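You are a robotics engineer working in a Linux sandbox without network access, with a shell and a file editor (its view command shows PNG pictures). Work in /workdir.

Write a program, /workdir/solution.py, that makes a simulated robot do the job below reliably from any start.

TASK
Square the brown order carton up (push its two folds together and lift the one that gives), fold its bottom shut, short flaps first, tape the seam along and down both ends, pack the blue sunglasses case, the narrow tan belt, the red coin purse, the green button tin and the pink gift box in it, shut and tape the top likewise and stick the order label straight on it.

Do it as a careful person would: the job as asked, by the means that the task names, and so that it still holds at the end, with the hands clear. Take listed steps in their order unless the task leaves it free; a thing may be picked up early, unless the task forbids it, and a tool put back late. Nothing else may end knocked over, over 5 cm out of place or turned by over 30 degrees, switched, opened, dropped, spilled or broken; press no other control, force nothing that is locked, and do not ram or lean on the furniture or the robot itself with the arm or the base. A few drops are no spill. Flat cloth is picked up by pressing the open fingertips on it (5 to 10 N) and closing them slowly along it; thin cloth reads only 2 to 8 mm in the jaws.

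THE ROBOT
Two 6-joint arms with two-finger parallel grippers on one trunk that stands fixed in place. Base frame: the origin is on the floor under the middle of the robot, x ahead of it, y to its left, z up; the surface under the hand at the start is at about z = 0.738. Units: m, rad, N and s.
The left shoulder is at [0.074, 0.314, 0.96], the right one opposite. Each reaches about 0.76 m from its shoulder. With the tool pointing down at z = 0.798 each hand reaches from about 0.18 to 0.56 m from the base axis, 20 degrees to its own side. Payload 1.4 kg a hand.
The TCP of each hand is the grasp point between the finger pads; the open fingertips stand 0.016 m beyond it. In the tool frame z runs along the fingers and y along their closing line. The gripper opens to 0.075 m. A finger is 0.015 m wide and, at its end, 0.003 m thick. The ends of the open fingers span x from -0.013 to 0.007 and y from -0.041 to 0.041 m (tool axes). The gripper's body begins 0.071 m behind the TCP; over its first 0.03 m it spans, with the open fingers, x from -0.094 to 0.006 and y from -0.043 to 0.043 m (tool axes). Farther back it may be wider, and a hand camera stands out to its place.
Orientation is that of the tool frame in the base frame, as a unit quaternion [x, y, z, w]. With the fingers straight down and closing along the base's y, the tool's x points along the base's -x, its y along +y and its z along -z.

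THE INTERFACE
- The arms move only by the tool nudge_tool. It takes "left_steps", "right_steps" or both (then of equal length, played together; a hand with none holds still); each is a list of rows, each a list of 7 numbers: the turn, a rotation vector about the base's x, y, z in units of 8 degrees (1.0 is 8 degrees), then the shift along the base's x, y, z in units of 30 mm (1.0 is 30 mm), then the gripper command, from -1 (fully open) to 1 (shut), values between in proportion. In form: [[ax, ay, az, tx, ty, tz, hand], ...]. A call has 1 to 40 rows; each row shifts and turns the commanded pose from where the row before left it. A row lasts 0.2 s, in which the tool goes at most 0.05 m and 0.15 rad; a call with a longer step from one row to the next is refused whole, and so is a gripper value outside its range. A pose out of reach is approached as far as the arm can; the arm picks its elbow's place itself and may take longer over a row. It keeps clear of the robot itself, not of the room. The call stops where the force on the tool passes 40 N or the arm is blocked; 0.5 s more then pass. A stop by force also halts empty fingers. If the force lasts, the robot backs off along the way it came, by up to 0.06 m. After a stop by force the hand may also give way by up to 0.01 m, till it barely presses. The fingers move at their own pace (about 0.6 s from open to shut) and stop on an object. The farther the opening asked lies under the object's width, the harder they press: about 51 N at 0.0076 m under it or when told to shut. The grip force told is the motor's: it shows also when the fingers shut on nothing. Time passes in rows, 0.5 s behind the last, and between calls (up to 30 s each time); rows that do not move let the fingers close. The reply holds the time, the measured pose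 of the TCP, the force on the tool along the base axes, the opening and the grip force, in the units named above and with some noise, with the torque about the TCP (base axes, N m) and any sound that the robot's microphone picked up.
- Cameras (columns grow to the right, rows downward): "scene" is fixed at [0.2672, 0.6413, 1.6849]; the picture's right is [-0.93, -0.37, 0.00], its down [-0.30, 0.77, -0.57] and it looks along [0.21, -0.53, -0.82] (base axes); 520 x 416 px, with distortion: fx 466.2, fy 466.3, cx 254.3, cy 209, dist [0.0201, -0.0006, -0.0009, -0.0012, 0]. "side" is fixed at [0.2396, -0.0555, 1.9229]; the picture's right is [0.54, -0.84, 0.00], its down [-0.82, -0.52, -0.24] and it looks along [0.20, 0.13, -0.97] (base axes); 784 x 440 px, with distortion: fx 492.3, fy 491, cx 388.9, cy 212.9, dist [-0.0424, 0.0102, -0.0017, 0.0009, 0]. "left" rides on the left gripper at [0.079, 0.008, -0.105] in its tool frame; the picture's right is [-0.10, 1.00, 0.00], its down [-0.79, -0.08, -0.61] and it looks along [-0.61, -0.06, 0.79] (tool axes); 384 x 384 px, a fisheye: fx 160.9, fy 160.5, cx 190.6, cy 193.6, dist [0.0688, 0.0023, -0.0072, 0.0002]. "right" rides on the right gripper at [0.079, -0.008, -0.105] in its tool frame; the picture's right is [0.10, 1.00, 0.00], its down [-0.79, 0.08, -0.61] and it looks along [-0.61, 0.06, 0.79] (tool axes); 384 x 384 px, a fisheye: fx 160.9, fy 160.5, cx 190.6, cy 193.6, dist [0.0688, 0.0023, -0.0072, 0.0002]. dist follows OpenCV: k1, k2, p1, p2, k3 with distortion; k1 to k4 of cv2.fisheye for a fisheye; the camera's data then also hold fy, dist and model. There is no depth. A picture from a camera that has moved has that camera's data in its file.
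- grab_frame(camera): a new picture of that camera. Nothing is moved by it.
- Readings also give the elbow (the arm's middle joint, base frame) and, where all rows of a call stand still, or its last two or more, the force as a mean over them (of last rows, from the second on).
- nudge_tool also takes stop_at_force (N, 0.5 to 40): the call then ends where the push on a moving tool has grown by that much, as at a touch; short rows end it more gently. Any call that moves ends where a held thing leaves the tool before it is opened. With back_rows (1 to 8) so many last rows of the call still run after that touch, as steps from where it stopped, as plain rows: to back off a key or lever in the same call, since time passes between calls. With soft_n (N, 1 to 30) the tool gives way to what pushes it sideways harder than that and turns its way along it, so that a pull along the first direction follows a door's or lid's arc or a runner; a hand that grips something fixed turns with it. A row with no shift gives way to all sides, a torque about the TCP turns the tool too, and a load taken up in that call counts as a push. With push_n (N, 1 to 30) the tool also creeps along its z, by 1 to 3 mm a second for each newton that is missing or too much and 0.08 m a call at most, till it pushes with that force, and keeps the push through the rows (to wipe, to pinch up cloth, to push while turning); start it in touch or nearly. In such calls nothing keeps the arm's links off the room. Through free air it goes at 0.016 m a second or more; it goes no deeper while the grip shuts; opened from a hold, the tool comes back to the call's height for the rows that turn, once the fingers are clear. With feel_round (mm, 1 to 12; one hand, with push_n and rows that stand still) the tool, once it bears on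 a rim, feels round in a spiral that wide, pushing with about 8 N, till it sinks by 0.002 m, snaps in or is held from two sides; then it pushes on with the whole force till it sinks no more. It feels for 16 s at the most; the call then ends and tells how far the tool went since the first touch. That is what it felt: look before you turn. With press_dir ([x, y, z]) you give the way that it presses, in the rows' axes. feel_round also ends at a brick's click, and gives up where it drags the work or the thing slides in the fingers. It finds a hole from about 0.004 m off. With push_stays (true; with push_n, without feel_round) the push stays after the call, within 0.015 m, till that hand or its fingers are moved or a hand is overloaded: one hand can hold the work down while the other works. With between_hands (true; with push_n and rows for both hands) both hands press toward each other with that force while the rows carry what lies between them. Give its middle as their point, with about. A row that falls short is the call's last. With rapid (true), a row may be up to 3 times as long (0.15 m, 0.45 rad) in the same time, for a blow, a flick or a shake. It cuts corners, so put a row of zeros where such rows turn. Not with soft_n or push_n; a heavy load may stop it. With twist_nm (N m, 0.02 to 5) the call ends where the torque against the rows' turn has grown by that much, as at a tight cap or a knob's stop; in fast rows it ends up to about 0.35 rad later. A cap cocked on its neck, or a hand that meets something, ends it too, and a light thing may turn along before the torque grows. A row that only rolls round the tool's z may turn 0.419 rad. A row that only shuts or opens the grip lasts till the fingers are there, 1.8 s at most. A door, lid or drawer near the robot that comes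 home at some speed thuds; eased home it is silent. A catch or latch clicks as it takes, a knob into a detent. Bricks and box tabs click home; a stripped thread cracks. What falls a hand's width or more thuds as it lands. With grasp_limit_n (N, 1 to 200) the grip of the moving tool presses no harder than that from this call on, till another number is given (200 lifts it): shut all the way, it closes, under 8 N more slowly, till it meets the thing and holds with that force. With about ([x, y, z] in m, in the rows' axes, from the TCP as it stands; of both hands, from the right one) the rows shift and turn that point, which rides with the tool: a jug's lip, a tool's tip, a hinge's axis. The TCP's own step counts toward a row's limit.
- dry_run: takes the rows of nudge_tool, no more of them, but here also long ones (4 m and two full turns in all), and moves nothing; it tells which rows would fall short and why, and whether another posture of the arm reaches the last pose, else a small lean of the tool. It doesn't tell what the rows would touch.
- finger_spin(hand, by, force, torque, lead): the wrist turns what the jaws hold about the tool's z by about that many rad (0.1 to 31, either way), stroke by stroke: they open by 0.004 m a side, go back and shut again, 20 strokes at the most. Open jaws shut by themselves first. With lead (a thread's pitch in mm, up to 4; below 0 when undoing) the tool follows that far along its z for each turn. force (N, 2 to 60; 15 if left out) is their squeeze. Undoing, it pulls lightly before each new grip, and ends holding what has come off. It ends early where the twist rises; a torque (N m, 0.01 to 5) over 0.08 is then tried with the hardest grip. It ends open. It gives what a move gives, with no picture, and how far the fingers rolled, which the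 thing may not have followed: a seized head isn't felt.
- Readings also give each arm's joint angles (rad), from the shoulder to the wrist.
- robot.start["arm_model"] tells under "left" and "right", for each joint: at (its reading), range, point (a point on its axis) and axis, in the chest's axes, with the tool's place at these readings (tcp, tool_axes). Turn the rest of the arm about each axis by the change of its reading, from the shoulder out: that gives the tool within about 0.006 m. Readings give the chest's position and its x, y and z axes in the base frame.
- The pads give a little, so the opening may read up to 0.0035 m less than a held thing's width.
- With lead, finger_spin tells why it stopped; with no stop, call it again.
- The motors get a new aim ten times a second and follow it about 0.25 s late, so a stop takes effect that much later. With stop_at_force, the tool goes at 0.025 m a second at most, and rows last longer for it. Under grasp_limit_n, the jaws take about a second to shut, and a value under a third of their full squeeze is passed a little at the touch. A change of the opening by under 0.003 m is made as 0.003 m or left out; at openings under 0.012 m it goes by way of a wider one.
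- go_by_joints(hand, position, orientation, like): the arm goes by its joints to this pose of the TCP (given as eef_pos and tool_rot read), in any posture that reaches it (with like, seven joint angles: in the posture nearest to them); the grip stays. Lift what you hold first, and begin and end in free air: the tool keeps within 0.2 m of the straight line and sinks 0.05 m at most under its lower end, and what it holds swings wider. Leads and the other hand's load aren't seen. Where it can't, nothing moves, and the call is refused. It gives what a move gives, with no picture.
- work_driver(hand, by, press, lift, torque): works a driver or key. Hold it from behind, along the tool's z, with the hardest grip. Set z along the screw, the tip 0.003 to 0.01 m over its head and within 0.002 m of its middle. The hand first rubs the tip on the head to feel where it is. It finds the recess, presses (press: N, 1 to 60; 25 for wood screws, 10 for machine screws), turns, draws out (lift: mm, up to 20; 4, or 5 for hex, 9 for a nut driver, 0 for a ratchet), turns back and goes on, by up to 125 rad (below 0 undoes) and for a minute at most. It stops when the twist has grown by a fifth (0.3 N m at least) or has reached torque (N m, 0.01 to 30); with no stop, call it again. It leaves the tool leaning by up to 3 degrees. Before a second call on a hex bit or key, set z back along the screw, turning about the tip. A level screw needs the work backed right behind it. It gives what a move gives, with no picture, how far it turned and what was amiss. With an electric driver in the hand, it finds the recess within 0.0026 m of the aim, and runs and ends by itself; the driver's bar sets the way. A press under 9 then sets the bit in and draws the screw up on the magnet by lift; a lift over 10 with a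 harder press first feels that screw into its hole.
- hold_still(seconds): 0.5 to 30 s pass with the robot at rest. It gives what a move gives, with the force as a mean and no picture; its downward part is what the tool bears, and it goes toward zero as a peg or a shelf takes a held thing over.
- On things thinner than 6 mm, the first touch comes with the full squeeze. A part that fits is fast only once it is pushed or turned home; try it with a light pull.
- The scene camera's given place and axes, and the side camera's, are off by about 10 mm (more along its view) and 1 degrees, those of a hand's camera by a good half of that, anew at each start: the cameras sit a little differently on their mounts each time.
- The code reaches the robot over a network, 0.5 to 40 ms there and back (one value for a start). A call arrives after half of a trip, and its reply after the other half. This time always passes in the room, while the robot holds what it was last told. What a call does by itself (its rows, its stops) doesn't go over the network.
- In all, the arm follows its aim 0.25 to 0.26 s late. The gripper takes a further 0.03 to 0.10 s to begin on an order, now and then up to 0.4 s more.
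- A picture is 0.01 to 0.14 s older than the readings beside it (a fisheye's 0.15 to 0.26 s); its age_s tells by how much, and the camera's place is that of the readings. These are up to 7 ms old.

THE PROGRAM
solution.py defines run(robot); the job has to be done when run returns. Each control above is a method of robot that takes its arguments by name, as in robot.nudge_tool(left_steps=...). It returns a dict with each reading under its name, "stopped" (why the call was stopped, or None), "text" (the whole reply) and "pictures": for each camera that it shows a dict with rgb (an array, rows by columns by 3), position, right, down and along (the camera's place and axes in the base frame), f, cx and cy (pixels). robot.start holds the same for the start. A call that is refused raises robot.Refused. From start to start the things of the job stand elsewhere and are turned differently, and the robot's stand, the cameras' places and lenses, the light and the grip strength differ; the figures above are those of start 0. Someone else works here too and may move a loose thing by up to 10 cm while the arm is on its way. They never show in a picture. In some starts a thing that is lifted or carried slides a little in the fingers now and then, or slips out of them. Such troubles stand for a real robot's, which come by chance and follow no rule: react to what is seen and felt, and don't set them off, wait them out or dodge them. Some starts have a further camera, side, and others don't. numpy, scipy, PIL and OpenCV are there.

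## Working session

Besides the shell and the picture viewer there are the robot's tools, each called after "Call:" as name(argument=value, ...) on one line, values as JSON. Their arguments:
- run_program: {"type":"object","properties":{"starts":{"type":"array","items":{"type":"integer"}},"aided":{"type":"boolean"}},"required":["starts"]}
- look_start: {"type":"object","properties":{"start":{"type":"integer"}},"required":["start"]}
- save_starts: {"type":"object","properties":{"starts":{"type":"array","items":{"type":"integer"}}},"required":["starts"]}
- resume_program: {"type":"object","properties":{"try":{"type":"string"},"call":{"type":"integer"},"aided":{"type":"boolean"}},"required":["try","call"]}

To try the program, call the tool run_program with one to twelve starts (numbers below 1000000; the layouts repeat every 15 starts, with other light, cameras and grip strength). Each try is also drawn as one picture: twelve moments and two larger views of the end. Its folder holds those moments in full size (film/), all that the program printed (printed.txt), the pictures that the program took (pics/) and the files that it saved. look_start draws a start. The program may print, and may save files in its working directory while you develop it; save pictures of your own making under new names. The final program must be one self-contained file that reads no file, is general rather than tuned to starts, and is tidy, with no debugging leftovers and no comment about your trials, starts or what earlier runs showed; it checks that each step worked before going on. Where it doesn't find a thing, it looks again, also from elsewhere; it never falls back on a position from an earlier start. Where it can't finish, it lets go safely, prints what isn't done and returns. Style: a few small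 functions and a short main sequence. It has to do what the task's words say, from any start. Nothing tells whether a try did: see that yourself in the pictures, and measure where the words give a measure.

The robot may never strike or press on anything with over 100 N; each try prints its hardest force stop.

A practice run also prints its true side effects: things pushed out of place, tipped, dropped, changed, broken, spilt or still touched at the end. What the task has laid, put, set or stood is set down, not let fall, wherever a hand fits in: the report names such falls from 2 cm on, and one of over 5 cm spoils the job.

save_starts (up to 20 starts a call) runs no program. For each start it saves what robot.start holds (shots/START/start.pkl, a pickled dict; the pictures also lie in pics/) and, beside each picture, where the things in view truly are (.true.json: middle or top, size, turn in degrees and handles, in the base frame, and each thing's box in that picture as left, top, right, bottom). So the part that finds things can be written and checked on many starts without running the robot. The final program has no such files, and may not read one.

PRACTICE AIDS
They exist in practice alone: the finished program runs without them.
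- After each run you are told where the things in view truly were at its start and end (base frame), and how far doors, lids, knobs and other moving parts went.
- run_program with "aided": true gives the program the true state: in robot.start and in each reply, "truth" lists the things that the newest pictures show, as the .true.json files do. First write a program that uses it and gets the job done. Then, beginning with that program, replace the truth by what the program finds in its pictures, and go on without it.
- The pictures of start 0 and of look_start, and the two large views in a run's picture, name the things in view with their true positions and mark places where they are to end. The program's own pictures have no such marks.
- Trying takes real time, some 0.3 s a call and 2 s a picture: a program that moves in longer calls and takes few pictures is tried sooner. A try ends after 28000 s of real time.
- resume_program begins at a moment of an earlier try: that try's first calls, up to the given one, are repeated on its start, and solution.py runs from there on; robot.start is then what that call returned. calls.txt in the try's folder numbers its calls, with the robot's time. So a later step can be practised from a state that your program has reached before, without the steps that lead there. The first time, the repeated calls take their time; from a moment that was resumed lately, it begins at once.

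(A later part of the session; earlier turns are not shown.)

Call:
run_program(starts=[15,16,32,33,19,20,21,22,23,24,25,26], aided=true)

```text
start 15: the program ran to its end; ended at 1437 s after 735 calls; force stops 0; side effects: none; picture: runs/082_start15/film.png
truly, at the start (base frame, m): brown order carton middle [0.472, 0.035, 0.732], turned -72.0 degrees; blue sunglasses case middle [0.592, 0.384, 0.751], turned -170.0 degrees; brown order carton inside top [0.43, 0.021, 0.819], turned -72.0 degrees; narrow tan belt middle [0.651, 0.309, 0.748], turned -173.0 degrees; red coin purse middle [0.543, 0.465, 0.746], turned -168.0 degrees; green button tin middle [0.552, 0.297, 0.746], turned -153.0 degrees; pink gift box middle [0.637, 0.476, 0.749], turned -179.0 degrees; order label middle [0.49, -0.502, 0.805], turned -101.0 degrees; brown order carton front bottom flap middle [0.383, 0.005, 0.732], turned to 0.0 degrees (shut 90.0, open 0.0); brown order carton left bottom flap middle [0.376, 0.04, 0.739], turned to 0.0 degrees (shut 90.0, open 0.0); brown order carton back bottom flap middle [0.437, -0.156, 0.742], turned to 0.0 degrees (shut 90.0, open 0.0); brown order carton left wall middle [0.461, 0.068, 0.739], turned to 2.0 degrees (shut 90.0, open 0.0); brown order carton right bottom flap middle [0.451, -0.188, 0.735], turned to -0.0 degrees (shut 90.0, open 0.0); brown order carton back wall middle [0.526, -0.126, 0.742], turned to 178.0 degrees (shut 90.0, open 0.0); brown order carton left top flap middle [0.546, 0.097, 0.739], turned to 0.0 degrees (shut 90.0, open 0.0); brown order carton front top flap middle [0.561, 0.065, 0.732], turned to 0.0 degrees (shut 90.0, open 0.0)
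truly, at the end (base frame, m): brown order carton middle [0.521, 0.028, 0.783], turned -88.0 degrees; blue sunglasses case middle [0.471, 0.004, 0.754], turned 92.0 degrees; brown order carton inside top [0.434, 0.026, 0.738], turned -88.0 degrees; narrow tan belt middle [0.392, -0.036, 0.751], turned 116.0 degrees; red coin purse middle [0.476, 0.009, 0.783], turned 90.0 degrees; green button tin middle [0.396, -0.037, 0.777], turned 141.0 degrees; pink gift box middle [0.393, 0.026, 0.749], turned 5.0 degrees; order label middle [0.394, 0.028, 0.835], turned 1.0 degrees; label feeder middle [0.516, -0.507, 0.768], turned -101.0 degrees; red tape gun middle [0.501, -0.35, 0.759], turned -3.0 degrees
truly, parts that move: brown order carton front bottom flap turns from 90 (shut) to 0 (open) degrees: 0 at the start, 0 to 90.3 on the way, 90 at the end; brown order carton left bottom flap turns from 90 (shut) to 0 (open) degrees: 0 at the start, 0 to 150.1 on the way, 89.7 at the end; brown order carton back bottom flap turns from 90 (shut) to 0 (open) degrees: 0 at the start, 0 to 90.4 on the way, 90 at the end; brown order carton left wall turns from 90 (shut) to 0 (open) degrees: 2 at the start, 2 to 135 on the way, 87.9 at the end; brown order carton right bottom flap turns from 90 (shut) to 0 (open) degrees: -0 at the start, -0 to 152.2 on the way, 89.7 at the end; brown order carton back wall turns from 90 (shut) to 0 (open) degrees: 178 at the start, 45 to 178 on the way, 92.1 at the end; brown order carton left top flap turns from 90 (shut) to 0 (open) degrees: 0 at the start, 0 to 156.2 on the way, 95.2 at the end; brown order carton front top flap turns from 90 (shut) to 0 (open) degrees: 0 at the start, -0.4 to 90.3 on the way, 90.2 at the end

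start 16: the program ran to its end; ended at 515 s after 302 calls; force stops 0; side effects: none; picture: runs/082_start16/film.png
truly, at the start (base frame, m): blue sunglasses case middle [0.58, 0.314, 0.77], turned 55.0 degrees; brown order carton inside top [0.42, 0.014, 0.838], turned -122.0 degrees; narrow tan belt middle [0.485, 0.326, 0.767], turned 52.0 degrees; red coin purse middle [0.672, 0.293, 0.765], turned 57.0 degrees; green button tin middle [0.547, 0.404, 0.765], turned 72.0 degrees; pink gift box middle [0.614, 0.218, 0.769], turned 46.0 degrees; order label middle [0.454, -0.646, 0.825], turned -74.0 degrees; brown order carton back bottom flap middle [0.288, -0.104, 0.761], turned to 0.0 degrees (shut 90.0, open 0.0); brown order carton right bottom flap middle [0.273, -0.136, 0.754], turned to -0.0 degrees (shut 90.0, open 0.0); brown order carton back wall middle [0.368, -0.154, 0.761], turned to 178.0 degrees (shut 90.0, open 0.0); brown order carton front bottom flap middle [0.378, 0.04, 0.751], turned to 0.0 degrees (shut 90.0, open 0.0); brown order carton left bottom flap middle [0.4, 0.068, 0.758], turned to 0.0 degrees (shut 90.0, open 0.0); brown order carton back top flap middle [0.447, -0.203, 0.761], turned to 0.0 degrees (shut 90.0, open 0.0); brown order carton left wall middle [0.476, 0.02, 0.758], turned to 2.0 degrees (shut 90.0, open 0.0); brown order carton front top flap middle [0.537, -0.059, 0.751], turned to 0.0 degrees (shut 90.0, open 0.0); brown order carton left top flap middle [0.552, -0.027, 0.758], turned to 0.0 degrees (shut 90.0, open 0.0)
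truly, at the end (base frame, m): brown order carton middle [0.278, -0.032, 0.886], turned -21.0 degrees; blue sunglasses case middle [0.58, 0.314, 0.77], turned 55.0 degrees; brown order carton inside top [0.309, 0.049, 0.93], turned -21.0 degrees; narrow tan belt middle [0.485, 0.326, 0.767], turned 52.0 degrees; red coin purse middle [0.672, 0.293, 0.765], turned 57.0 degrees; green button tin middle [0.547, 0.404, 0.765], turned 72.0 degrees; pink gift box middle [0.614, 0.218, 0.769], turned 46.0 degrees; order label middle [0.454, -0.646, 0.825], turned -74.0 degrees; brown order carton front bottom flap middle [0.289, -0.003, 0.967], turned to 46.0 degrees (shut 90.0, open 0.0); brown order carton back bottom flap middle [0.341, 0.124, 0.979], turned to 7.2 degrees (shut 90.0, open 0.0); brown order carton left bottom flap middle [0.236, 0.075, 0.934], turned to 88.3 degrees (shut 90.0, open 0.0); brown order carton left wall middle [0.196, 0.091, 0.886], turned to 88.9 degrees (shut 90.0, open 0.0); brown order carton back wall middle [0.342, 0.129, 0.886], turned to 91.1 degrees (shut 90.0, open 0.0); brown order carton right bottom flap middle [0.384, 0.021, 0.931], turned to 92.2 degrees (shut 90.0, open 0.0); brown order carton right wall middle [0.424, 0.005, 0.886], turned to 88.9 degrees (shut 90.0, open 0.0); brown order carton left top flap middle [0.196, 0.091, 0.796], turned to -0.0 degrees (shut 90.0, open 0.0)
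truly, parts that move: brown order carton back bottom flap turns from 90 (shut) to 0 (open) degrees: 0 at the start, 0 to 13 on the way, 7.2 at the end; brown order carton right bottom flap turns from 90 (shut) to 0 (open) degrees: -0 at the start, -0 to 151.9 on the way, 92.2 at the end; brown order carton back wall turns from 90 (shut) to 0 (open) degrees: 178 at the start, 45 to 178 on the way, 91.1 at the end; brown order carton front bottom flap turns from 90 (shut) to 0 (open) degrees: 0 at the start, 0 to 90.4 on the way, 46 at the end; brown order carton left bottom flap turns from 90 (shut) to 0 (open) degrees: 0 at the start, 0 to 154.6 on the way, 88.3 at the end; brown order carton back top flap turns from 90 (shut) to 0 (open) degrees: 0 at the start, -1.1 to 4.1 on the way, 0.7 at the end; brown order carton left wall turns from 90 (shut) to 0 (open) degrees: 2 at the start, 2 to 135 on the way, 88.9 at the end; brown order carton front top flap turns from 90 (shut) to 0 (open) degrees: 0 at the start, -0.2 to 2.1 on the way, 0.2 at the end

start 32: the program ran to its end; ended at 1335 s after 692 calls; force stops 0; side effects: none; picture: runs/082_start32/film.png
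truly, at the start (base frame, m): brown order carton middle [0.393, 0.117, 0.743], turned -79.0 degrees; blue sunglasses case middle [0.454, 0.428, 0.762], turned 132.0 degrees; brown order carton inside top [0.349, 0.109, 0.829], turned -79.0 degrees; narrow tan belt middle [0.422, 0.337, 0.759], turned 129.0 degrees; red coin purse middle [0.495, 0.513, 0.757], turned 134.0 degrees; green button tin middle [0.359, 0.415, 0.756], turned 149.0 degrees; pink gift box middle [0.555, 0.439, 0.76], turned 123.0 degrees; order label middle [0.429, -0.47, 0.816], turned -97.0 degrees; brown order carton back bottom flap middle [0.332, -0.067, 0.752], turned to 0.0 degrees (shut 90.0, open 0.0); brown order carton front bottom flap middle [0.301, 0.099, 0.743], turned to 0.0 degrees (shut 90.0, open 0.0); brown order carton left bottom flap middle [0.298, 0.135, 0.749], turned to 0.0 degrees (shut 90.0, open 0.0); brown order carton back wall middle [0.425, -0.05, 0.752], turned to 178.0 degrees (shut 90.0, open 0.0); brown order carton left wall middle [0.387, 0.151, 0.749], turned to 2.0 degrees (shut 90.0, open 0.0); brown order carton back top flap middle [0.517, -0.033, 0.752], turned to 0.0 degrees (shut 90.0, open 0.0); brown order carton front top flap middle [0.486, 0.134, 0.743], turned to 0.0 degrees (shut 90.0, open 0.0); brown order carton left top flap middle [0.475, 0.168, 0.749], turned to 0.0 degrees (shut 90.0, open 0.0)
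truly, at the end (base frame, m): brown order carton middle [0.537, 0.033, 0.793], turned -89.0 degrees; blue sunglasses case middle [0.492, 0.011, 0.765], turned 89.0 degrees; narrow tan belt middle [0.415, -0.031, 0.762], turned -40.0 degrees; red coin purse middle [0.492, 0.012, 0.794], turned 90.0 degrees; green button tin middle [0.413, -0.028, 0.787], turned -21.0 degrees; pink gift box middle [0.41, 0.034, 0.759], turned -91.0 degrees; order label middle [0.411, 0.034, 0.846], turned 1.0 degrees; label feeder middle [0.455, -0.474, 0.778], turned -97.0 degrees; red tape gun middle [0.407, -0.323, 0.77], turned -3.0 degrees; cream picking tray middle [0.456, 0.43, 0.747], turned 129.0 degrees
truly, parts that move: brown order carton back bottom flap turns from 90 (shut) to 0 (open) degrees: 0 at the start, 0 to 90.4 on the way, 90 at the end; brown order carton front bottom flap turns from 90 (shut) to 0 (open) degrees: 0 at the start, 0 to 90.4 on the way, 90 at the end; brown order carton left bottom flap turns from 90 (shut) to 0 (open) degrees: 0 at the start, 0 to 150.8 on the way, 89.7 at the end; brown order carton back wall turns from 90 (shut) to 0 (open) degrees: 178 at the start, 45 to 178 on the way, 92.2 at the end; brown order carton left wall turns from 90 (shut) to 0 (open) degrees: 2 at the start, 2 to 135 on the way, 87.8 at the end; brown order carton back top flap turns from 90 (shut) to 0 (open) degrees: 0 at the start, 0 to 90.3 on the way, 90.2 at the end; brown order carton front top flap turns from 90 (shut) to 0 (open) degrees: 0 at the start, -0.8 to 90.3 on the way, 90.2 at the end; brown order carton left top flap turns from 90 (shut) to 0 (open) degrees: 0 at the start, 0 to 153.9 on the way, 93.9 at the end

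start 33: the program ran to its end; ended at 433 s after 226 calls; force stops 3, the hardest at 57 N; side effects: ord tray was pushed out of place; ord carton back bottom is still touched; ord gun is still touched; ord carton front bottom is still touched; picture: runs/082_start33/film.png
truly, at the start (base frame, m): blue sunglasses case middle [0.559, 0.337, 0.765], turned -46.0 degrees; brown order carton inside top [0.433, 0.024, 0.832], turned -99.0 degrees; narrow tan belt middle [0.588, 0.429, 0.762], turned -49.0 degrees; red coin purse middle [0.521, 0.25, 0.76], turned -44.0 degrees; green button tin middle [0.654, 0.354, 0.759], turned -29.0 degrees; pink gift box middle [0.458, 0.322, 0.763], turned -55.0 degrees; order label middle [0.363, -0.558, 0.819], turned -117.0 degrees; red tape gun middle [0.438, -0.396, 0.773], turned -6.0 degrees; label feeder middle [0.386, -0.569, 0.781], turned -117.0 degrees; brown order carton right bottom flap middle [0.357, -0.171, 0.749], turned to -0.0 degrees (shut 90.0, open 0.0); brown order carton back bottom flap middle [0.358, -0.136, 0.755], turned to 0.0 degrees (shut 90.0, open 0.0); brown order carton back wall middle [0.451, -0.151, 0.755], turned to 178.0 degrees (shut 90.0, open 0.0); brown order carton back top flap middle [0.544, -0.165, 0.755], turned to 0.0 degrees (shut 90.0, open 0.0); cream picking tray middle [0.557, 0.335, 0.75], turned -49.0 degrees
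truly, at the end (base frame, m): brown order carton middle [0.351, -0.16, 0.88], turned -54.0 degrees; blue sunglasses case middle [0.603, 0.059, 0.765], turned -34.0 degrees; brown order carton inside top [0.42, -0.109, 0.926], turned -54.0 degrees; narrow tan belt middle [0.613, 0.154, 0.762], turned -37.0 degrees; red coin purse middle [0.604, -0.048, 0.76], turned -34.0 degrees; green button tin middle [0.693, 0.092, 0.759], turned -17.0 degrees; pink gift box middle [0.519, 0.036, 0.763], turned -52.0 degrees; order label middle [0.363, -0.558, 0.819], turned -117.0 degrees; red tape gun middle [0.566, -0.294, 0.947], turned -57.0 degrees; brown order carton right wall middle [0.495, -0.209, 0.881], turned to 87.7 degrees (shut 90.0, open 0.0); brown order carton right bottom flap middle [0.471, -0.175, 0.92], turned to 99.9 degrees (shut 90.0, open 0.0); brown order carton back bottom flap middle [0.514, -0.048, 0.969], turned to -36.4 degrees (shut 90.0, open 0.0); brown order carton left bottom flap middle [0.374, -0.049, 0.926], turned to 93.3 degrees (shut 90.0, open 0.0); brown order carton right top flap middle [0.496, -0.208, 0.791], turned to 0.6 degrees (shut 90.0, open 0.0); brown order carton back wall middle [0.495, -0.062, 0.883], turned to 92.3 degrees (shut 90.0, open 0.0); brown order carton left wall middle [0.351, -0.013, 0.882], turned to 87.7 degrees (shut 90.0, open 0.0)
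truly, parts that move: brown order carton right bottom flap turns from 90 (shut) to 0 (open) degrees: -0 at the start, -0 to 150.1 on the way, 99.9 at the end; brown order carton back bottom flap turns from 90 (shut) to 0 (open) degrees: 0 at the start, -63 to 17.7 on the way, -36.4 at the end; brown order carton back wall turns from 90 (shut) to 0 (open) degrees: 178 at the start, 45.4 to 178 on the way, 92.3 at the end; brown order carton back top flap turns from 90 (shut) to 0 (open) degrees: 0 at the start, -37.3 to 0.6 on the way, -22.8 at the end; brown order carton right wall turns from 90 (shut) to 0 (open) degrees: 2 at the start, 2 to 92.2 on the way, 87.7 at the end; brown order carton left bottom flap turns from 90 (shut) to 0 (open) degrees: 0 at the start, 0 to 153.4 on the way, 93.3 at the end; brown order carton left wall turns from 90 (shut) to 0 (open) degrees: 2 at the start, 2 to 134.6 on the way, 87.7 at the end; brown order carton right top flap turns from 90 (shut) to 0 (open) degrees: -0 at the start, -0 to 0.6 on the way, 0.6 at the end

start 19: the program ran to its end; ended at 1297 s after 656 calls; force stops 0; side effects: none; picture: runs/082_start19/film.png
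truly, at the start (base frame, m): blue sunglasses case middle [0.521, 0.509, 0.757], turned -55.0 degrees; brown order carton inside top [0.467, 0.159, 0.824], turned -95.0 degrees; narrow tan belt middle [0.565, 0.595, 0.754], turned -58.0 degrees; red coin purse middle [0.47, 0.43, 0.752], turned -53.0 degrees; green button tin middle [0.617, 0.51, 0.751], turned -38.0 degrees; pink gift box middle [0.419, 0.51, 0.755], turned -64.0 degrees; order label middle [0.549, -0.458, 0.811], turned -74.0 degrees; brown order carton back bottom flap middle [0.403, -0.006, 0.747], turned to 0.0 degrees (shut 90.0, open 0.0); brown order carton right bottom flap middle [0.404, -0.041, 0.741], turned to -0.0 degrees (shut 90.0, open 0.0); brown order carton front bottom flap middle [0.418, 0.163, 0.738], turned to 0.0 degrees (shut 90.0, open 0.0); brown order carton left bottom flap middle [0.425, 0.198, 0.744], turned to 0.0 degrees (shut 90.0, open 0.0); brown order carton back wall middle [0.497, -0.014, 0.747], turned to 178.0 degrees (shut 90.0, open 0.0); brown order carton left wall middle [0.514, 0.19, 0.744], turned to 2.0 degrees (shut 90.0, open 0.0); brown order carton back top flap middle [0.59, -0.022, 0.747], turned to 0.0 degrees (shut 90.0, open 0.0); cream picking tray middle [0.519, 0.508, 0.742], turned -58.0 degrees; brown order carton front top flap middle [0.605, 0.147, 0.738], turned to 0.0 degrees (shut 90.0, open 0.0)
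truly, at the end (base frame, m): brown order carton middle [0.531, 0.018, 0.788], turned -92.0 degrees; blue sunglasses case middle [0.486, 0.006, 0.76], turned 89.0 degrees; narrow tan belt middle [0.406, -0.039, 0.757], turned -132.0 degrees; red coin purse middle [0.489, 0.004, 0.789], turned -93.0 degrees; green button tin middle [0.406, -0.038, 0.782], turned -89.0 degrees; pink gift box middle [0.404, 0.036, 0.756], turned 91.0 degrees; order label middle [0.405, 0.025, 0.841], turned -3.0 degrees; red tape gun middle [0.488, -0.28, 0.765], turned 3.0 degrees; label feeder middle [0.574, -0.451, 0.773], turned -74.0 degrees; cream picking tray middle [0.526, 0.511, 0.742], turned -59.0 degrees
truly, parts that move: brown order carton back bottom flap turns from 90 (shut) to 0 (open) degrees: 0 at the start, 0 to 90.3 on the way, 90 at the end; brown order carton right bottom flap turns from 90 (shut) to 0 (open) degrees: -0 at the start, -0 to 148.4 on the way, 89.9 at the end; brown order carton front bottom flap turns from 90 (shut) to 0 (open) degrees: 0 at the start, 0 to 90.4 on the way, 90 at the end; brown order carton left bottom flap turns from 90 (shut) to 0 (open) degrees: 0 at the start, 0 to 151.3 on the way, 89.7 at the end; brown order carton back wall turns from 90 (shut) to 0 (open) degrees: 178 at the start, 45 to 178 on the way, 91.2 at the end; brown order carton left wall turns from 90 (shut) to 0 (open) degrees: 2 at the start, 2 to 135 on the way, 88.8 at the end; brown order carton back top flap turns from 90 (shut) to 0 (open) degrees: 0 at the start, 0 to 90.3 on the way, 90.2 at the end; brown order carton front top flap turns from 90 (shut) to 0 (open) degrees: 0 at the start, -1.1 to 90.3 on the way, 90.2 at the end

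start 20: the program crashed; ended at 1314 s after 700 calls; force stops 0; side effects: none; picture: runs/082_start20/film.png
truly, at the start (base frame, m): brown order carton middle [0.414, 0.082, 0.75], turned -78.0 degrees; blue sunglasses case middle [0.458, 0.41, 0.77], turned 26.0 degrees; brown order carton inside top [0.371, 0.073, 0.837], turned -78.0 degrees; narrow tan belt middle [0.38, 0.467, 0.767], turned 23.0 degrees; red coin purse middle [0.529, 0.347, 0.765], turned 28.0 degrees; green button tin middle [0.473, 0.505, 0.764], turned 43.0 degrees; pink gift box middle [0.441, 0.31, 0.768], turned 17.0 degrees; order label middle [0.483, -0.529, 0.824], turned -102.0 degrees; brown order carton back bottom flap middle [0.357, -0.103, 0.76], turned to 0.0 degrees (shut 90.0, open 0.0); brown order carton front bottom flap middle [0.322, 0.064, 0.75], turned to 0.0 degrees (shut 90.0, open 0.0); brown order carton left bottom flap middle [0.319, 0.099, 0.757], turned to 0.0 degrees (shut 90.0, open 0.0); brown order carton back wall middle [0.448, -0.084, 0.76], turned to 178.0 degrees (shut 90.0, open 0.0); brown order carton left wall middle [0.407, 0.117, 0.757], turned to 2.0 degrees (shut 90.0, open 0.0); brown order carton back top flap middle [0.54, -0.065, 0.76], turned to 0.0 degrees (shut 90.0, open 0.0); brown order carton front top flap middle [0.506, 0.101, 0.75], turned to 0.0 degrees (shut 90.0, open 0.0); brown order carton left top flap middle [0.495, 0.135, 0.757], turned to 0.0 degrees (shut 90.0, open 0.0)
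truly, at the end (base frame, m): brown order carton middle [0.537, 0.03, 0.801], turned -89.0 degrees; blue sunglasses case middle [0.494, 0.009, 0.773], turned -89.0 degrees; brown order carton inside top [0.45, 0.028, 0.756], turned -89.0 degrees; red coin purse middle [0.493, 0.011, 0.802], turned -88.0 degrees; green button tin middle [0.412, -0.04, 0.795], turned -173.0 degrees; pink gift box middle [0.409, 0.032, 0.767], turned -87.0 degrees; order label middle [0.5, -0.565, 0.824], turned -90.0 degrees; brown order carton back top flap middle [0.407, 0.021, 0.851], turned to 90.2 degrees (shut 90.0, open 0.0); brown order carton right top flap middle [0.45, -0.054, 0.848], turned to 90.0 degrees (shut 90.0, open 0.0); brown order carton front top flap middle [0.494, 0.029, 0.851], turned to 90.2 degrees (shut 90.0, open 0.0); brown order carton left top flap middle [0.45, 0.103, 0.848], turned to 90.3 degrees (shut 90.0, open 0.0); brown order carton back wall middle [0.363, 0.02, 0.801], turned to 92.2 degrees (shut 90.0, open 0.0); brown order carton right wall middle [0.452, -0.097, 0.801], turned to 87.8 degrees (shut 90.0, open 0.0); brown order carton back bottom flap middle [0.407, 0.021, 0.75], turned to 90.0 degrees (shut 90.0, open 0.0); brown order carton left wall middle [0.448, 0.147, 0.801], turned to 87.8 degrees (shut 90.0, open 0.0); brown order carton front bottom flap middle [0.494, 0.029, 0.75], turned to 90.0 degrees (shut 90.0, open 0.0)
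truly, parts that move: brown order carton back bottom flap turns from 90 (shut) to 0 (open) degrees: 0 at the start, 0 to 90.3 on the way, 90 at the end; brown order carton front bottom flap turns from 90 (shut) to 0 (open) degrees: 0 at the start, 0 to 90.3 on the way, 90 at the end; brown order carton left bottom flap turns from 90 (shut) to 0 (open) degrees: 0 at the start, 0 to 151.2 on the way, 89.7 at the end; brown order carton back wall turns from 90 (shut) to 0 (open) degrees: 178 at the start, 45 to 178 on the way, 92.2 at the end; brown order carton left wall turns from 90 (shut) to 0 (open) degrees: 2 at the start, 2 to 135 on the way, 87.8 at the end; brown order carton back top flap turns from 90 (shut) to 0 (open) degrees: 0 at the start, -0.4 to 90.3 on the way, 90.2 at the end; brown order carton front top flap turns from 90 (shut) to 0 (open) degrees: 0 at the start, -0.8 to 90.3 on the way, 90.2 at the end; brown order carton left top flap turns from 90 (shut) to 0 (open) degrees: 0 at the start, 0 to 148.4 on the way, 90.3 at the end
Traceback (most recent call last):
  File "solution.py", line 5, in run
    with open('out.txt','w',1) as f, contextlib.redirect_stdout(f): steps(rig)
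                                                                    ~~~~~^^^^^
  File "/workdir/dev.py", line 141, in steps
    for i,(name,*s) in list(enumerate(STEPS))[first:last]: print('STEP',i,name);insist(rig,*s)
                                                                                ~~~~~~^^^^^^^^
  File "/workdir/dev.py", line 135, in insist
    return _insist(rig,logged,*d)
  File "/workdir/src/45_grasp.py", line 54, in insist
    return step(rig, *details)
  File "/workdir/dev.py", line 128, in logged
    try: r=step(rig,*d)
           ~~~~^^^^^^^^
  File "/workdir/src/80_label.py", line 42, in stick_label
    hovering, grip = label_place(rig) @ LAYING[0], rig.held[RIGHT].grip
                                                   ~~~~~~~~^^^^^^^
KeyError: 'right'

start 21: the program ran to its end; ended at 611 s after 368 calls; force stops 0; side effects: ord carton back bottom is still touched; picture: runs/082_start21/film.png
truly, at the start (base frame, m): brown order carton middle [0.425, 0.238, 0.742], turned -64.0 degrees; blue sunglasses case middle [0.5, 0.589, 0.761], turned 24.0 degrees; brown order carton inside top [0.385, 0.218, 0.829], turned -64.0 degrees; narrow tan belt middle [0.423, 0.647, 0.758], turned 21.0 degrees; red coin purse middle [0.568, 0.524, 0.756], turned 26.0 degrees; green button tin middle [0.516, 0.684, 0.756], turned 41.0 degrees; pink gift box middle [0.48, 0.489, 0.759], turned 15.0 degrees; order label middle [0.55, -0.355, 0.815], turned -52.0 degrees; brown order carton back bottom flap middle [0.415, 0.044, 0.752], turned to 0.0 degrees (shut 90.0, open 0.0); brown order carton front bottom flap middle [0.34, 0.197, 0.742], turned to 0.0 degrees (shut 90.0, open 0.0); brown order carton left bottom flap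 middle [0.329, 0.23, 0.749], turned to 0.0 degrees (shut 90.0, open 0.0); brown order carton back wall middle [0.499, 0.085, 0.752], turned to 178.0 degrees (shut 90.0, open 0.0); brown order carton left wall middle [0.409, 0.269, 0.749], turned to 2.0 degrees (shut 90.0, open 0.0); cream picking tray middle [0.501, 0.587, 0.746], turned 21.0 degrees; brown order carton back top flap middle [0.584, 0.126, 0.752], turned to 0.0 degrees (shut 90.0, open 0.0); brown order carton front top flap middle [0.509, 0.279, 0.742], turned to 0.0 degrees (shut 90.0, open 0.0)
truly, at the end (base frame, m): brown order carton middle [0.247, 0.176, 0.906], turned -102.0 degrees; blue sunglasses case middle [0.5, 0.589, 0.761], turned 24.0 degrees; brown order carton inside top [0.313, 0.13, 0.961], turned -102.0 degrees; narrow tan belt middle [0.423, 0.647, 0.758], turned 21.0 degrees; red coin purse middle [0.568, 0.524, 0.756], turned 26.0 degrees; green button tin middle [0.516, 0.684, 0.756], turned 41.0 degrees; pink gift box middle [0.48, 0.489, 0.759], turned 15.0 degrees; order label middle [0.55, -0.355, 0.815], turned -52.0 degrees; brown order carton left bottom flap middle [0.329, 0.198, 1.0], turned to 92.4 degrees (shut 90.0, open 0.0); brown order carton back bottom flap middle [0.364, 0.092, 1.015], turned to 22.7 degrees (shut 90.0, open 0.0); brown order carton left wall middle [0.35, 0.254, 0.982], turned to 90.8 degrees (shut 90.0, open 0.0); brown order carton back wall middle [0.409, 0.124, 0.941], turned to 89.2 degrees (shut 90.0, open 0.0); brown order carton front bottom flap middle [0.213, 0.139, 0.985], turned to -5.4 degrees (shut 90.0, open 0.0); brown order carton right bottom flap middle [0.298, 0.064, 0.923], turned to 93.5 degrees (shut 90.0, open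 0.0); brown order carton left top flap middle [0.379, 0.292, 0.905], turned to -1.0 degrees (shut 90.0, open 0.0); brown order carton back top flap middle [0.443, 0.16, 0.862], turned to -7.4 degrees (shut 90.0, open 0.0)
truly, parts that move: brown order carton back bottom flap turns from 90 (shut) to 0 (open) degrees: 0 at the start, -66.2 to 31.2 on the way, 22.7 at the end; brown order carton front bottom flap turns from 90 (shut) to 0 (open) degrees: 0 at the start, -28 to 90.3 on the way, -5.4 at the end; brown order carton left bottom flap turns from 90 (shut) to 0 (open) degrees: 0 at the start, 0 to 154.6 on the way, 92.4 at the end; brown order carton back wall turns from 90 (shut) to 0 (open) degrees: 178 at the start, 45 to 178 on the way, 89.2 at the end; brown order carton left wall turns from 90 (shut) to 0 (open) degrees: 2 at the start, 2 to 135 on the way, 90.8 at the end; brown order carton back top flap turns from 90 (shut) to 0 (open) degrees: 0 at the start, -20.2 to 1 on the way, -7.4 at the end; brown order carton front top flap turns from 90 (shut) to 0 (open) degrees: 0 at the start, 0 to 10.6 on the way, 0.4 at the end; brown order carton left top flap turns from 90 (shut) to 0 (open) degrees: 0 at the start, -1 to 0.2 on the way, -1 at the end

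start 22: the program ran to its end; ended at 1572 s after 838 calls; force stops 1, the hardest at 45 N; side effects: none; picture: runs/082_start22/film.png
truly, at the start (base frame, m): brown order carton middle [0.501, 0.057, 0.751], turned -109.0 degrees; blue sunglasses case middle [0.617, 0.435, 0.77], turned -176.0 degrees; brown order carton inside top [0.459, 0.072, 0.837], turned -109.0 degrees; narrow tan belt middle [0.669, 0.354, 0.767], turned -179.0 degrees; red coin purse middle [0.575, 0.52, 0.765], turned -174.0 degrees; green button tin middle [0.569, 0.352, 0.764], turned -159.0 degrees; pink gift box middle [0.67, 0.522, 0.768], turned 175.0 degrees; order label middle [0.553, -0.482, 0.824], turned -120.0 degrees; brown order carton back bottom flap middle [0.357, -0.073, 0.76], turned to 0.0 degrees (shut 90.0, open 0.0); brown order carton right bottom flap middle [0.349, -0.107, 0.754], turned to -0.0 degrees (shut 90.0, open 0.0); brown order carton back wall middle [0.445, -0.103, 0.76], turned to 178.0 degrees (shut 90.0, open 0.0); brown order carton front bottom flap middle [0.412, 0.088, 0.751], turned to 0.0 degrees (shut 90.0, open 0.0); brown order carton left bottom flap middle [0.427, 0.12, 0.758], turned to 0.0 degrees (shut 90.0, open 0.0); brown order carton back top flap middle [0.534, -0.134, 0.76], turned to 0.0 degrees (shut 90.0, open 0.0); brown order carton left wall middle [0.512, 0.09, 0.758], turned to 2.0 degrees (shut 90.0, open 0.0); brown order carton front top flap middle [0.59, 0.027, 0.751], turned to 0.0 degrees (shut 90.0, open 0.0)
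truly, at the end (base frame, m): brown order carton middle [0.508, 0.001, 0.801], turned -97.0 degrees; blue sunglasses case middle [0.475, -0.048, 0.773], turned 83.0 degrees; brown order carton inside top [0.422, 0.011, 0.757], turned -97.0 degrees; narrow tan belt middle [0.394, -0.081, 0.77], turned 10.0 degrees; red coin purse middle [0.468, -0.071, 0.802], turned 84.0 degrees; green button tin middle [0.396, -0.074, 0.796], turned 87.0 degrees; pink gift box middle [0.395, 0.002, 0.768], turned 83.0 degrees; order label middle [0.554, -0.482, 0.824], turned -120.0 degrees; brown order carton right wall middle [0.407, -0.11, 0.801], turned to 89.9 degrees (shut 90.0, open 0.0); brown order carton left wall middle [0.436, 0.132, 0.801], turned to 89.9 degrees (shut 90.0, open 0.0); brown order carton right top flap middle [0.412, -0.067, 0.852], turned to 84.6 degrees (shut 90.0, open 0.0); brown order carton left top flap middle [0.431, 0.089, 0.852], turned to 84.7 degrees (shut 90.0, open 0.0); brown order carton right bottom flap middle [0.412, -0.067, 0.754], turned to 89.7 degrees (shut 90.0, open 0.0); brown order carton left bottom flap middle [0.431, 0.089, 0.754], turned to 89.7 degrees (shut 90.0, open 0.0); brown order carton back top flap middle [0.341, 0.021, 0.895], turned to 7.5 degrees (shut 90.0, open 0.0); brown order carton back wall middle [0.335, 0.022, 0.801], turned to 90.1 degrees (shut 90.0, open 0.0)
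truly, parts that move: brown order carton back bottom flap turns from 90 (shut) to 0 (open) degrees: 0 at the start, 0 to 90.3 on the way, 90 at the end; brown order carton right bottom flap turns from 90 (shut) to 0 (open) degrees: -0 at the start, -0 to 149.5 on the way, 89.7 at the end; brown order carton back wall turns from 90 (shut) to 0 (open) degrees: 178 at the start, 45 to 178 on the way, 90.1 at the end; brown order carton front bottom flap turns from 90 (shut) to 0 (open) degrees: 0 at the start, 0 to 90.3 on the way, 90 at the end; brown order carton left bottom flap turns from 90 (shut) to 0 (open) degrees: 0 at the start, 0 to 151.6 on the way, 89.7 at the end; brown order carton back top flap turns from 90 (shut) to 0 (open) degrees: 0 at the start, -1.7 to 26.6 on the way, 7.5 at the end; brown order carton left wall turns from 90 (shut) to 0 (open) degrees: 2 at the start, 2 to 135 on the way, 89.9 at the end; brown order carton front top flap turns from 90 (shut) to 0 (open) degrees: 0 at the start, -0.5 to 72.9 on the way, 27.4 at the end

start 23: the program ran to its end; ended at 1100 s after 606 calls; force stops 4, the hardest at 50 N; side effects: ord label is still touched; picture: runs/082_start23/film.png
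truly, at the start (base frame, m): brown order carton middle [0.43, 0.15, 0.748], turned -84.0 degrees; blue sunglasses case middle [0.594, 0.458, 0.767], turned -1.0 degrees; brown order carton inside top [0.385, 0.145, 0.835], turned -84.0 degrees; narrow tan belt middle [0.549, 0.543, 0.764], turned -4.0 degrees; red coin purse middle [0.629, 0.37, 0.762], turned 1.0 degrees; green button tin middle [0.649, 0.537, 0.762], turned 16.0 degrees; pink gift box middle [0.534, 0.376, 0.765], turned -10.0 degrees; order label middle [0.481, -0.439, 0.821], turned -114.0 degrees; brown order carton back bottom flap middle [0.353, -0.028, 0.758], turned to 0.0 degrees (shut 90.0, open 0.0); brown order carton back wall middle [0.446, -0.019, 0.758], turned to 178.0 degrees (shut 90.0, open 0.0); brown order carton front bottom flap middle [0.336, 0.141, 0.748], turned to 0.0 degrees (shut 90.0, open 0.0); brown order carton left bottom flap middle [0.337, 0.176, 0.755], turned to 0.0 degrees (shut 90.0, open 0.0); brown order carton left wall middle [0.426, 0.185, 0.755], turned to 2.0 degrees (shut 90.0, open 0.0); brown order carton back top flap middle [0.539, -0.01, 0.758], turned to 0.0 degrees (shut 90.0, open 0.0); brown order carton front top flap middle [0.523, 0.159, 0.748], turned to 0.0 degrees (shut 90.0, open 0.0); brown order carton left top flap middle [0.516, 0.193, 0.755], turned to 0.0 degrees (shut 90.0, open 0.0)
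truly, at the end (base frame, m): brown order carton middle [0.481, 0.118, 0.798], turned -25.0 degrees; blue sunglasses case middle [0.477, 0.072, 0.77], turned -25.0 degrees; brown order carton inside top [0.445, 0.039, 0.754], turned -25.0 degrees; narrow tan belt middle [0.483, -0.021, 0.767], turned -98.0 degrees; red coin purse middle [0.478, 0.074, 0.799], turned -25.0 degrees; green button tin middle [0.485, -0.023, 0.793], turned -24.0 degrees; pink gift box middle [0.423, 0.009, 0.765], turned -22.0 degrees; order label middle [0.481, -0.439, 0.822], turned -114.0 degrees; red tape gun middle [0.439, -0.257, 0.775], turned 62.0 degrees; label feeder middle [0.505, -0.45, 0.784], turned -114.0 degrees; brown order carton front top flap middle [0.466, 0.087, 0.876], turned to 52.3 degrees (shut 90.0, open 0.0); brown order carton left top flap middle [0.376, 0.072, 0.846], turned to 89.5 degrees (shut 90.0, open 0.0); brown order carton back wall middle [0.414, -0.043, 0.798], turned to 92.1 degrees (shut 90.0, open 0.0); brown order carton left wall middle [0.336, 0.088, 0.798], turned to 87.9 degrees (shut 90.0, open 0.0); brown order carton back top flap middle [0.428, -0.011, 0.875], turned to 53.0 degrees (shut 90.0, open 0.0); brown order carton back bottom flap middle [0.432, -0.003, 0.748], turned to 90.1 degrees (shut 90.0, open 0.0)
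truly, parts that move: brown order carton back bottom flap turns from 90 (shut) to 0 (open) degrees: 0 at the start, 0 to 90.3 on the way, 90.1 at the end; brown order carton back wall turns from 90 (shut) to 0 (open) degrees: 178 at the start, 45 to 178 on the way, 92.1 at the end; brown order carton front bottom flap turns from 90 (shut) to 0 (open) degrees: 0 at the start, 0 to 90.4 on the way, 90.1 at the end; brown order carton left bottom flap turns from 90 (shut) to 0 (open) degrees: 0 at the start, 0 to 151.8 on the way, 89.8 at the end; brown order carton left wall turns from 90 (shut) to 0 (open) degrees: 2 at the start, 2 to 135 on the way, 87.9 at the end; brown order carton back top flap turns from 90 (shut) to 0 (open) degrees: 0 at the start, -0.9 to 90.3 on the way, 53 at the end; brown order carton front top flap turns from 90 (shut) to 0 (open) degrees: 0 at the start, -0.4 to 88.8 on the way, 52.3 at the end; brown order carton left top flap turns from 90 (shut) to 0 (open) degrees: 0 at the start, 0 to 147.3 on the way, 89.5 at the end

start 24: the program ran to its end; ended at 532 s after 327 calls; force stops 0; side effects: none; picture: runs/082_start24/film.png
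truly, at the start (base frame, m): brown order carton middle [0.434, 0.182, 0.743], turned -58.0 degrees; blue sunglasses case middle [0.631, 0.539, 0.762], turned -95.0 degrees; brown order carton inside top [0.397, 0.158, 0.83], turned -58.0 degrees; narrow tan belt middle [0.719, 0.577, 0.759], turned -98.0 degrees; red coin purse middle [0.54, 0.512, 0.757], turned -93.0 degrees; green button tin middle [0.705, 0.478, 0.757], turned -78.0 degrees; pink gift box middle [0.554, 0.606, 0.76], turned -104.0 degrees; order label middle [0.37, -0.442, 0.816], turned -81.0 degrees; brown order carton front bottom flap middle [0.355, 0.132, 0.743], turned to 0.0 degrees (shut 90.0, open 0.0); brown order carton left bottom flap middle [0.339, 0.164, 0.75], turned to 0.0 degrees (shut 90.0, open 0.0); brown order carton back bottom flap middle [0.446, -0.011, 0.753], turned to 0.0 degrees (shut 90.0, open 0.0); brown order carton left wall middle [0.415, 0.212, 0.75], turned to 2.0 degrees (shut 90.0, open 0.0); brown order carton back wall middle [0.525, 0.039, 0.753], turned to 178.0 degrees (shut 90.0, open 0.0); brown order carton left top flap middle [0.492, 0.26, 0.75], turned to 0.0 degrees (shut 90.0, open 0.0); brown order carton front top flap middle [0.514, 0.232, 0.743], turned to 0.0 degrees (shut 90.0, open 0.0); brown order carton back top flap middle [0.604, 0.089, 0.753], turned to 0.0 degrees (shut 90.0, open 0.0)
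truly, at the end (base frame, m): brown order carton middle [0.8, -0.308, 0.878], turned 21.0 degrees; blue sunglasses case middle [0.631, 0.539, 0.762], turned -95.0 degrees; brown order carton inside top [0.769, -0.227, 0.922], turned 21.0 degrees; narrow tan belt middle [0.719, 0.577, 0.759], turned -98.0 degrees; red coin purse middle [0.54, 0.512, 0.757], turned -93.0 degrees; green button tin middle [0.705, 0.478, 0.757], turned -78.0 degrees; pink gift box middle [0.554, 0.606, 0.76], turned -104.0 degrees; order label middle [0.37, -0.442, 0.816], turned -81.0 degrees; red tape gun middle [0.432, -0.271, 0.77], turned -4.0 degrees; brown order carton left wall middle [0.658, -0.27, 0.878], turned to 87.7 degrees (shut 90.0, open 0.0); brown order carton left bottom flap middle [0.699, -0.256, 0.925], turned to 89.4 degrees (shut 90.0, open 0.0); label feeder middle [0.396, -0.437, 0.779], turned -81.0 degrees; brown order carton back bottom flap middle [0.756, -0.176, 0.954], turned to 53.4 degrees (shut 90.0, open 0.0); brown order carton left top flap middle [0.659, -0.27, 0.788], turned to 0.4 degrees (shut 90.0, open 0.0)
truly, parts that move: brown order carton front bottom flap turns from 90 (shut) to 0 (open) degrees: 0 at the start, 0 to 90.3 on the way, 43.2 at the end; brown order carton left bottom flap turns from 90 (shut) to 0 (open) degrees: 0 at the start, 0 to 147.1 on the way, 89.4 at the end; brown order carton back bottom flap turns from 90 (shut) to 0 (open) degrees: 0 at the start, 0 to 90.3 on the way, 53.4 at the end; brown order carton left wall turns from 90 (shut) to 0 (open) degrees: 2 at the start, 2 to 135 on the way, 87.7 at the end; brown order carton back wall turns from 90 (shut) to 0 (open) degrees: 178 at the start, 45 to 178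 on the way, 92.3 at the end; brown order carton left top flap turns from 90 (shut) to 0 (open) degrees: 0 at the start, 0 to 0.4 on the way, 0.4 at the end; brown order carton front top flap turns from 90 (shut) to 0 (open) degrees: 0 at the start, -0.4 to 0.1 on the way, -0.3 at the end; brown order carton back top flap turns from 90 (shut) to 0 (open) degrees: 0 at the start, -7.1 to 1.3 on the way, -7.1 at the end

start 25: the program ran to its end; ended at 1241 s after 634 calls; force stops 0; side effects: none; picture: runs/082_start25/film.png
truly, at the start (base frame, m): brown order carton middle [0.434, 0.142, 0.749], turned -60.0 degrees; blue sunglasses case middle [0.417, 0.552, 0.768], turned 114.0 degrees; brown order carton inside top [0.395, 0.119, 0.835], turned -60.0 degrees; narrow tan belt middle [0.359, 0.475, 0.765], turned 111.0 degrees; red coin purse middle [0.482, 0.62, 0.763], turned 116.0 degrees; green button tin middle [0.322, 0.568, 0.762], turned 131.0 degrees; pink gift box middle [0.517, 0.532, 0.766], turned 105.0 degrees; order label middle [0.477, -0.394, 0.822], turned -98.0 degrees; brown order carton front bottom flap middle [0.353, 0.095, 0.749], turned to 0.0 degrees (shut 90.0, open 0.0); brown order carton left bottom flap middle [0.339, 0.127, 0.756], turned to 0.0 degrees (shut 90.0, open 0.0); brown order carton back bottom flap middle [0.439, -0.052, 0.758], turned to 0.0 degrees (shut 90.0, open 0.0); brown order carton right bottom flap middle [0.46, -0.08, 0.752], turned to -0.0 degrees (shut 90.0, open 0.0); brown order carton left wall middle [0.416, 0.172, 0.756], turned to 2.0 degrees (shut 90.0, open 0.0); brown order carton back wall middle [0.52, -0.004, 0.758], turned to 178.0 degrees (shut 90.0, open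 0.0); red tape gun middle [0.421, -0.249, 0.776], turned 1.0 degrees; cream picking tray middle [0.42, 0.553, 0.753], turned 111.0 degrees
truly, at the end (base frame, m): brown order carton middle [0.53, 0.049, 0.799], turned -86.0 degrees; blue sunglasses case middle [0.482, 0.025, 0.771], turned -85.0 degrees; brown order carton inside top [0.443, 0.042, 0.755], turned -86.0 degrees; narrow tan belt middle [0.406, -0.022, 0.768], turned -55.0 degrees; red coin purse middle [0.485, 0.032, 0.8], turned -84.0 degrees; green button tin middle [0.412, -0.023, 0.794], turned 32.0 degrees; pink gift box middle [0.403, 0.042, 0.766], turned 97.0 degrees; order label middle [0.395, 0.044, 0.852], turned 5.0 degrees; label feeder middle [0.503, -0.398, 0.784], turned -98.0 degrees; red tape gun middle [0.422, -0.25, 0.776], turned 2.0 degrees; cream picking tray middle [0.423, 0.554, 0.753], turned 111.0 degrees; brown order carton right wall middle [0.452, -0.082, 0.799], turned to 87.7 degrees (shut 90.0, open 0.0); brown order carton right top flap middle [0.448, -0.039, 0.846], turned to 90.0 degrees (shut 90.0, open 0.0)
truly, parts that move: brown order carton front bottom flap turns from 90 (shut) to 0 (open) degrees: 0 at the start, 0 to 90.3 on the way, 90 at the end; brown order carton left bottom flap turns from 90 (shut) to 0 (open) degrees: 0 at the start, 0 to 151.1 on the way, 89.7 at the end; brown order carton back bottom flap turns from 90 (shut) to 0 (open) degrees: 0 at the start, 0 to 90.3 on the way, 90 at the end; brown order carton right bottom flap turns from 90 (shut) to 0 (open) degrees: -0 at the start, -0 to 149 on the way, 89.7 at the end; brown order carton left wall turns from 90 (shut) to 0 (open) degrees: 2 at the start, 2 to 135 on the way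, 87.7 at the end; brown order carton back wall turns from 90 (shut) to 0 (open) degrees: 178 at the start, 45 to 178 on the way, 92.3 at the end; brown order carton left top flap turns from 90 (shut) to 0 (open) degrees: 0 at the start, 0 to 152.3 on the way, 92.6 at the end; brown order carton front top flap turns from 90 (shut) to 0 (open) degrees: 0 at the start, -0.8 to 90.3 on the way, 90.2 at the end

start 26: the program ran to its end; ended at 1173 s after 609 calls; force stops 0; side effects: none; picture: runs/082_start26/film.png
truly, at the start (base frame, m): brown order carton middle [0.486, 0.133, 0.735], turned -70.0 degrees; blue sunglasses case middle [0.595, 0.466, 0.754], turned -68.0 degrees; brown order carton inside top [0.444, 0.117, 0.822], turned -70.0 degrees; narrow tan belt middle [0.657, 0.54, 0.751], turned -71.0 degrees; red coin purse middle [0.527, 0.401, 0.749], turned -66.0 degrees; green button tin middle [0.689, 0.446, 0.749], turned -51.0 degrees; pink gift box middle [0.496, 0.491, 0.752], turned -77.0 degrees; order label middle [0.613, -0.443, 0.808], turned -55.0 degrees; brown order carton front bottom flap middle [0.398, 0.101, 0.735], turned to 0.0 degrees (shut 90.0, open 0.0); brown order carton left bottom flap middle [0.39, 0.135, 0.742], turned to 0.0 degrees (shut 90.0, open 0.0); brown order carton back bottom flap middle [0.457, -0.059, 0.745], turned to 0.0 degrees (shut 90.0, open 0.0); brown order carton left wall middle [0.474, 0.166, 0.742], turned to 2.0 degrees (shut 90.0, open 0.0); brown order carton back wall middle [0.545, -0.027, 0.745], turned to 178.0 degrees (shut 90.0, open 0.0); brown order carton left top flap middle [0.559, 0.197, 0.742], turned to 0.0 degrees (shut 90.0, open 0.0); brown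 order carton front top flap middle [0.574, 0.165, 0.735], turned to 0.0 degrees (shut 90.0, open 0.0); cream picking tray middle [0.592, 0.465, 0.739], turned -71.0 degrees
truly, at the end (base frame, m): brown order carton middle [0.52, 0.098, 0.786], turned -27.0 degrees; blue sunglasses case middle [0.517, 0.049, 0.757], turned -27.0 degrees; brown order carton inside top [0.48, 0.021, 0.741], turned -27.0 degrees; narrow tan belt middle [0.52, -0.043, 0.754], turned -171.0 degrees; red coin purse middle [0.51, 0.052, 0.786], turned -27.0 degrees; green button tin middle [0.52, -0.04, 0.78], turned -74.0 degrees; pink gift box middle [0.455, -0.015, 0.752], turned -24.0 degrees; order label middle [0.613, -0.443, 0.808], turned -55.0 degrees; brown order carton left wall middle [0.374, 0.075, 0.786], turned to 88.1 degrees (shut 90.0, open 0.0); brown order carton left top flap middle [0.413, 0.056, 0.832], turned to 91.2 degrees (shut 90.0, open 0.0); brown order carton left bottom flap middle [0.413, 0.056, 0.739], turned to 89.7 degrees (shut 90.0, open 0.0); brown order carton back wall middle [0.445, -0.059, 0.786], turned to 91.9 degrees (shut 90.0, open 0.0); brown order carton back top flap middle [0.455, -0.041, 0.874], turned to 28.4 degrees (shut 90.0, open 0.0); brown order carton back bottom flap middle [0.465, -0.021, 0.735], turned to 90.0 degrees (shut 90.0, open 0.0); brown order carton front top flap middle [0.506, 0.07, 0.867], turned to 45.6 degrees (shut 90.0, open 0.0); brown order carton front bottom flap middle [0.5, 0.059, 0.735], turned to 90.0 degrees (shut 90.0, open 0.0)
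truly, parts that move: brown order carton front bottom flap turns from 90 (shut) to 0 (open) degrees: 0 at the start, 0 to 90.4 on the way, 90 at the end; brown order carton left bottom flap turns from 90 (shut) to 0 (open) degrees: 0 at the start, 0 to 150.6 on the way, 89.7 at the end; brown order carton back bottom flap turns from 90 (shut) to 0 (open) degrees: 0 at the start, 0 to 90.4 on the way, 90 at the end; brown order carton left wall turns from 90 (shut) to 0 (open) degrees: 2 at the start, 2 to 135 on the way, 88.1 at the end; brown order carton back wall turns from 90 (shut) to 0 (open) degrees: 178 at the start, 45 to 178 on the way, 91.9 at the end; brown order carton left top flap turns from 90 (shut) to 0 (open) degrees: 0 at the start, 0 to 150 on the way, 91.2 at the end; brown order carton front top flap turns from 90 (shut) to 0 (open) degrees: 0 at the start, -0.7 to 90.3 on the way, 45.6 at the end; brown order carton right bottom flap turns from 90 (shut) to 0 (open) degrees: -0 at the start, -0 to 153.4 on the way, 89.7 at the end
```

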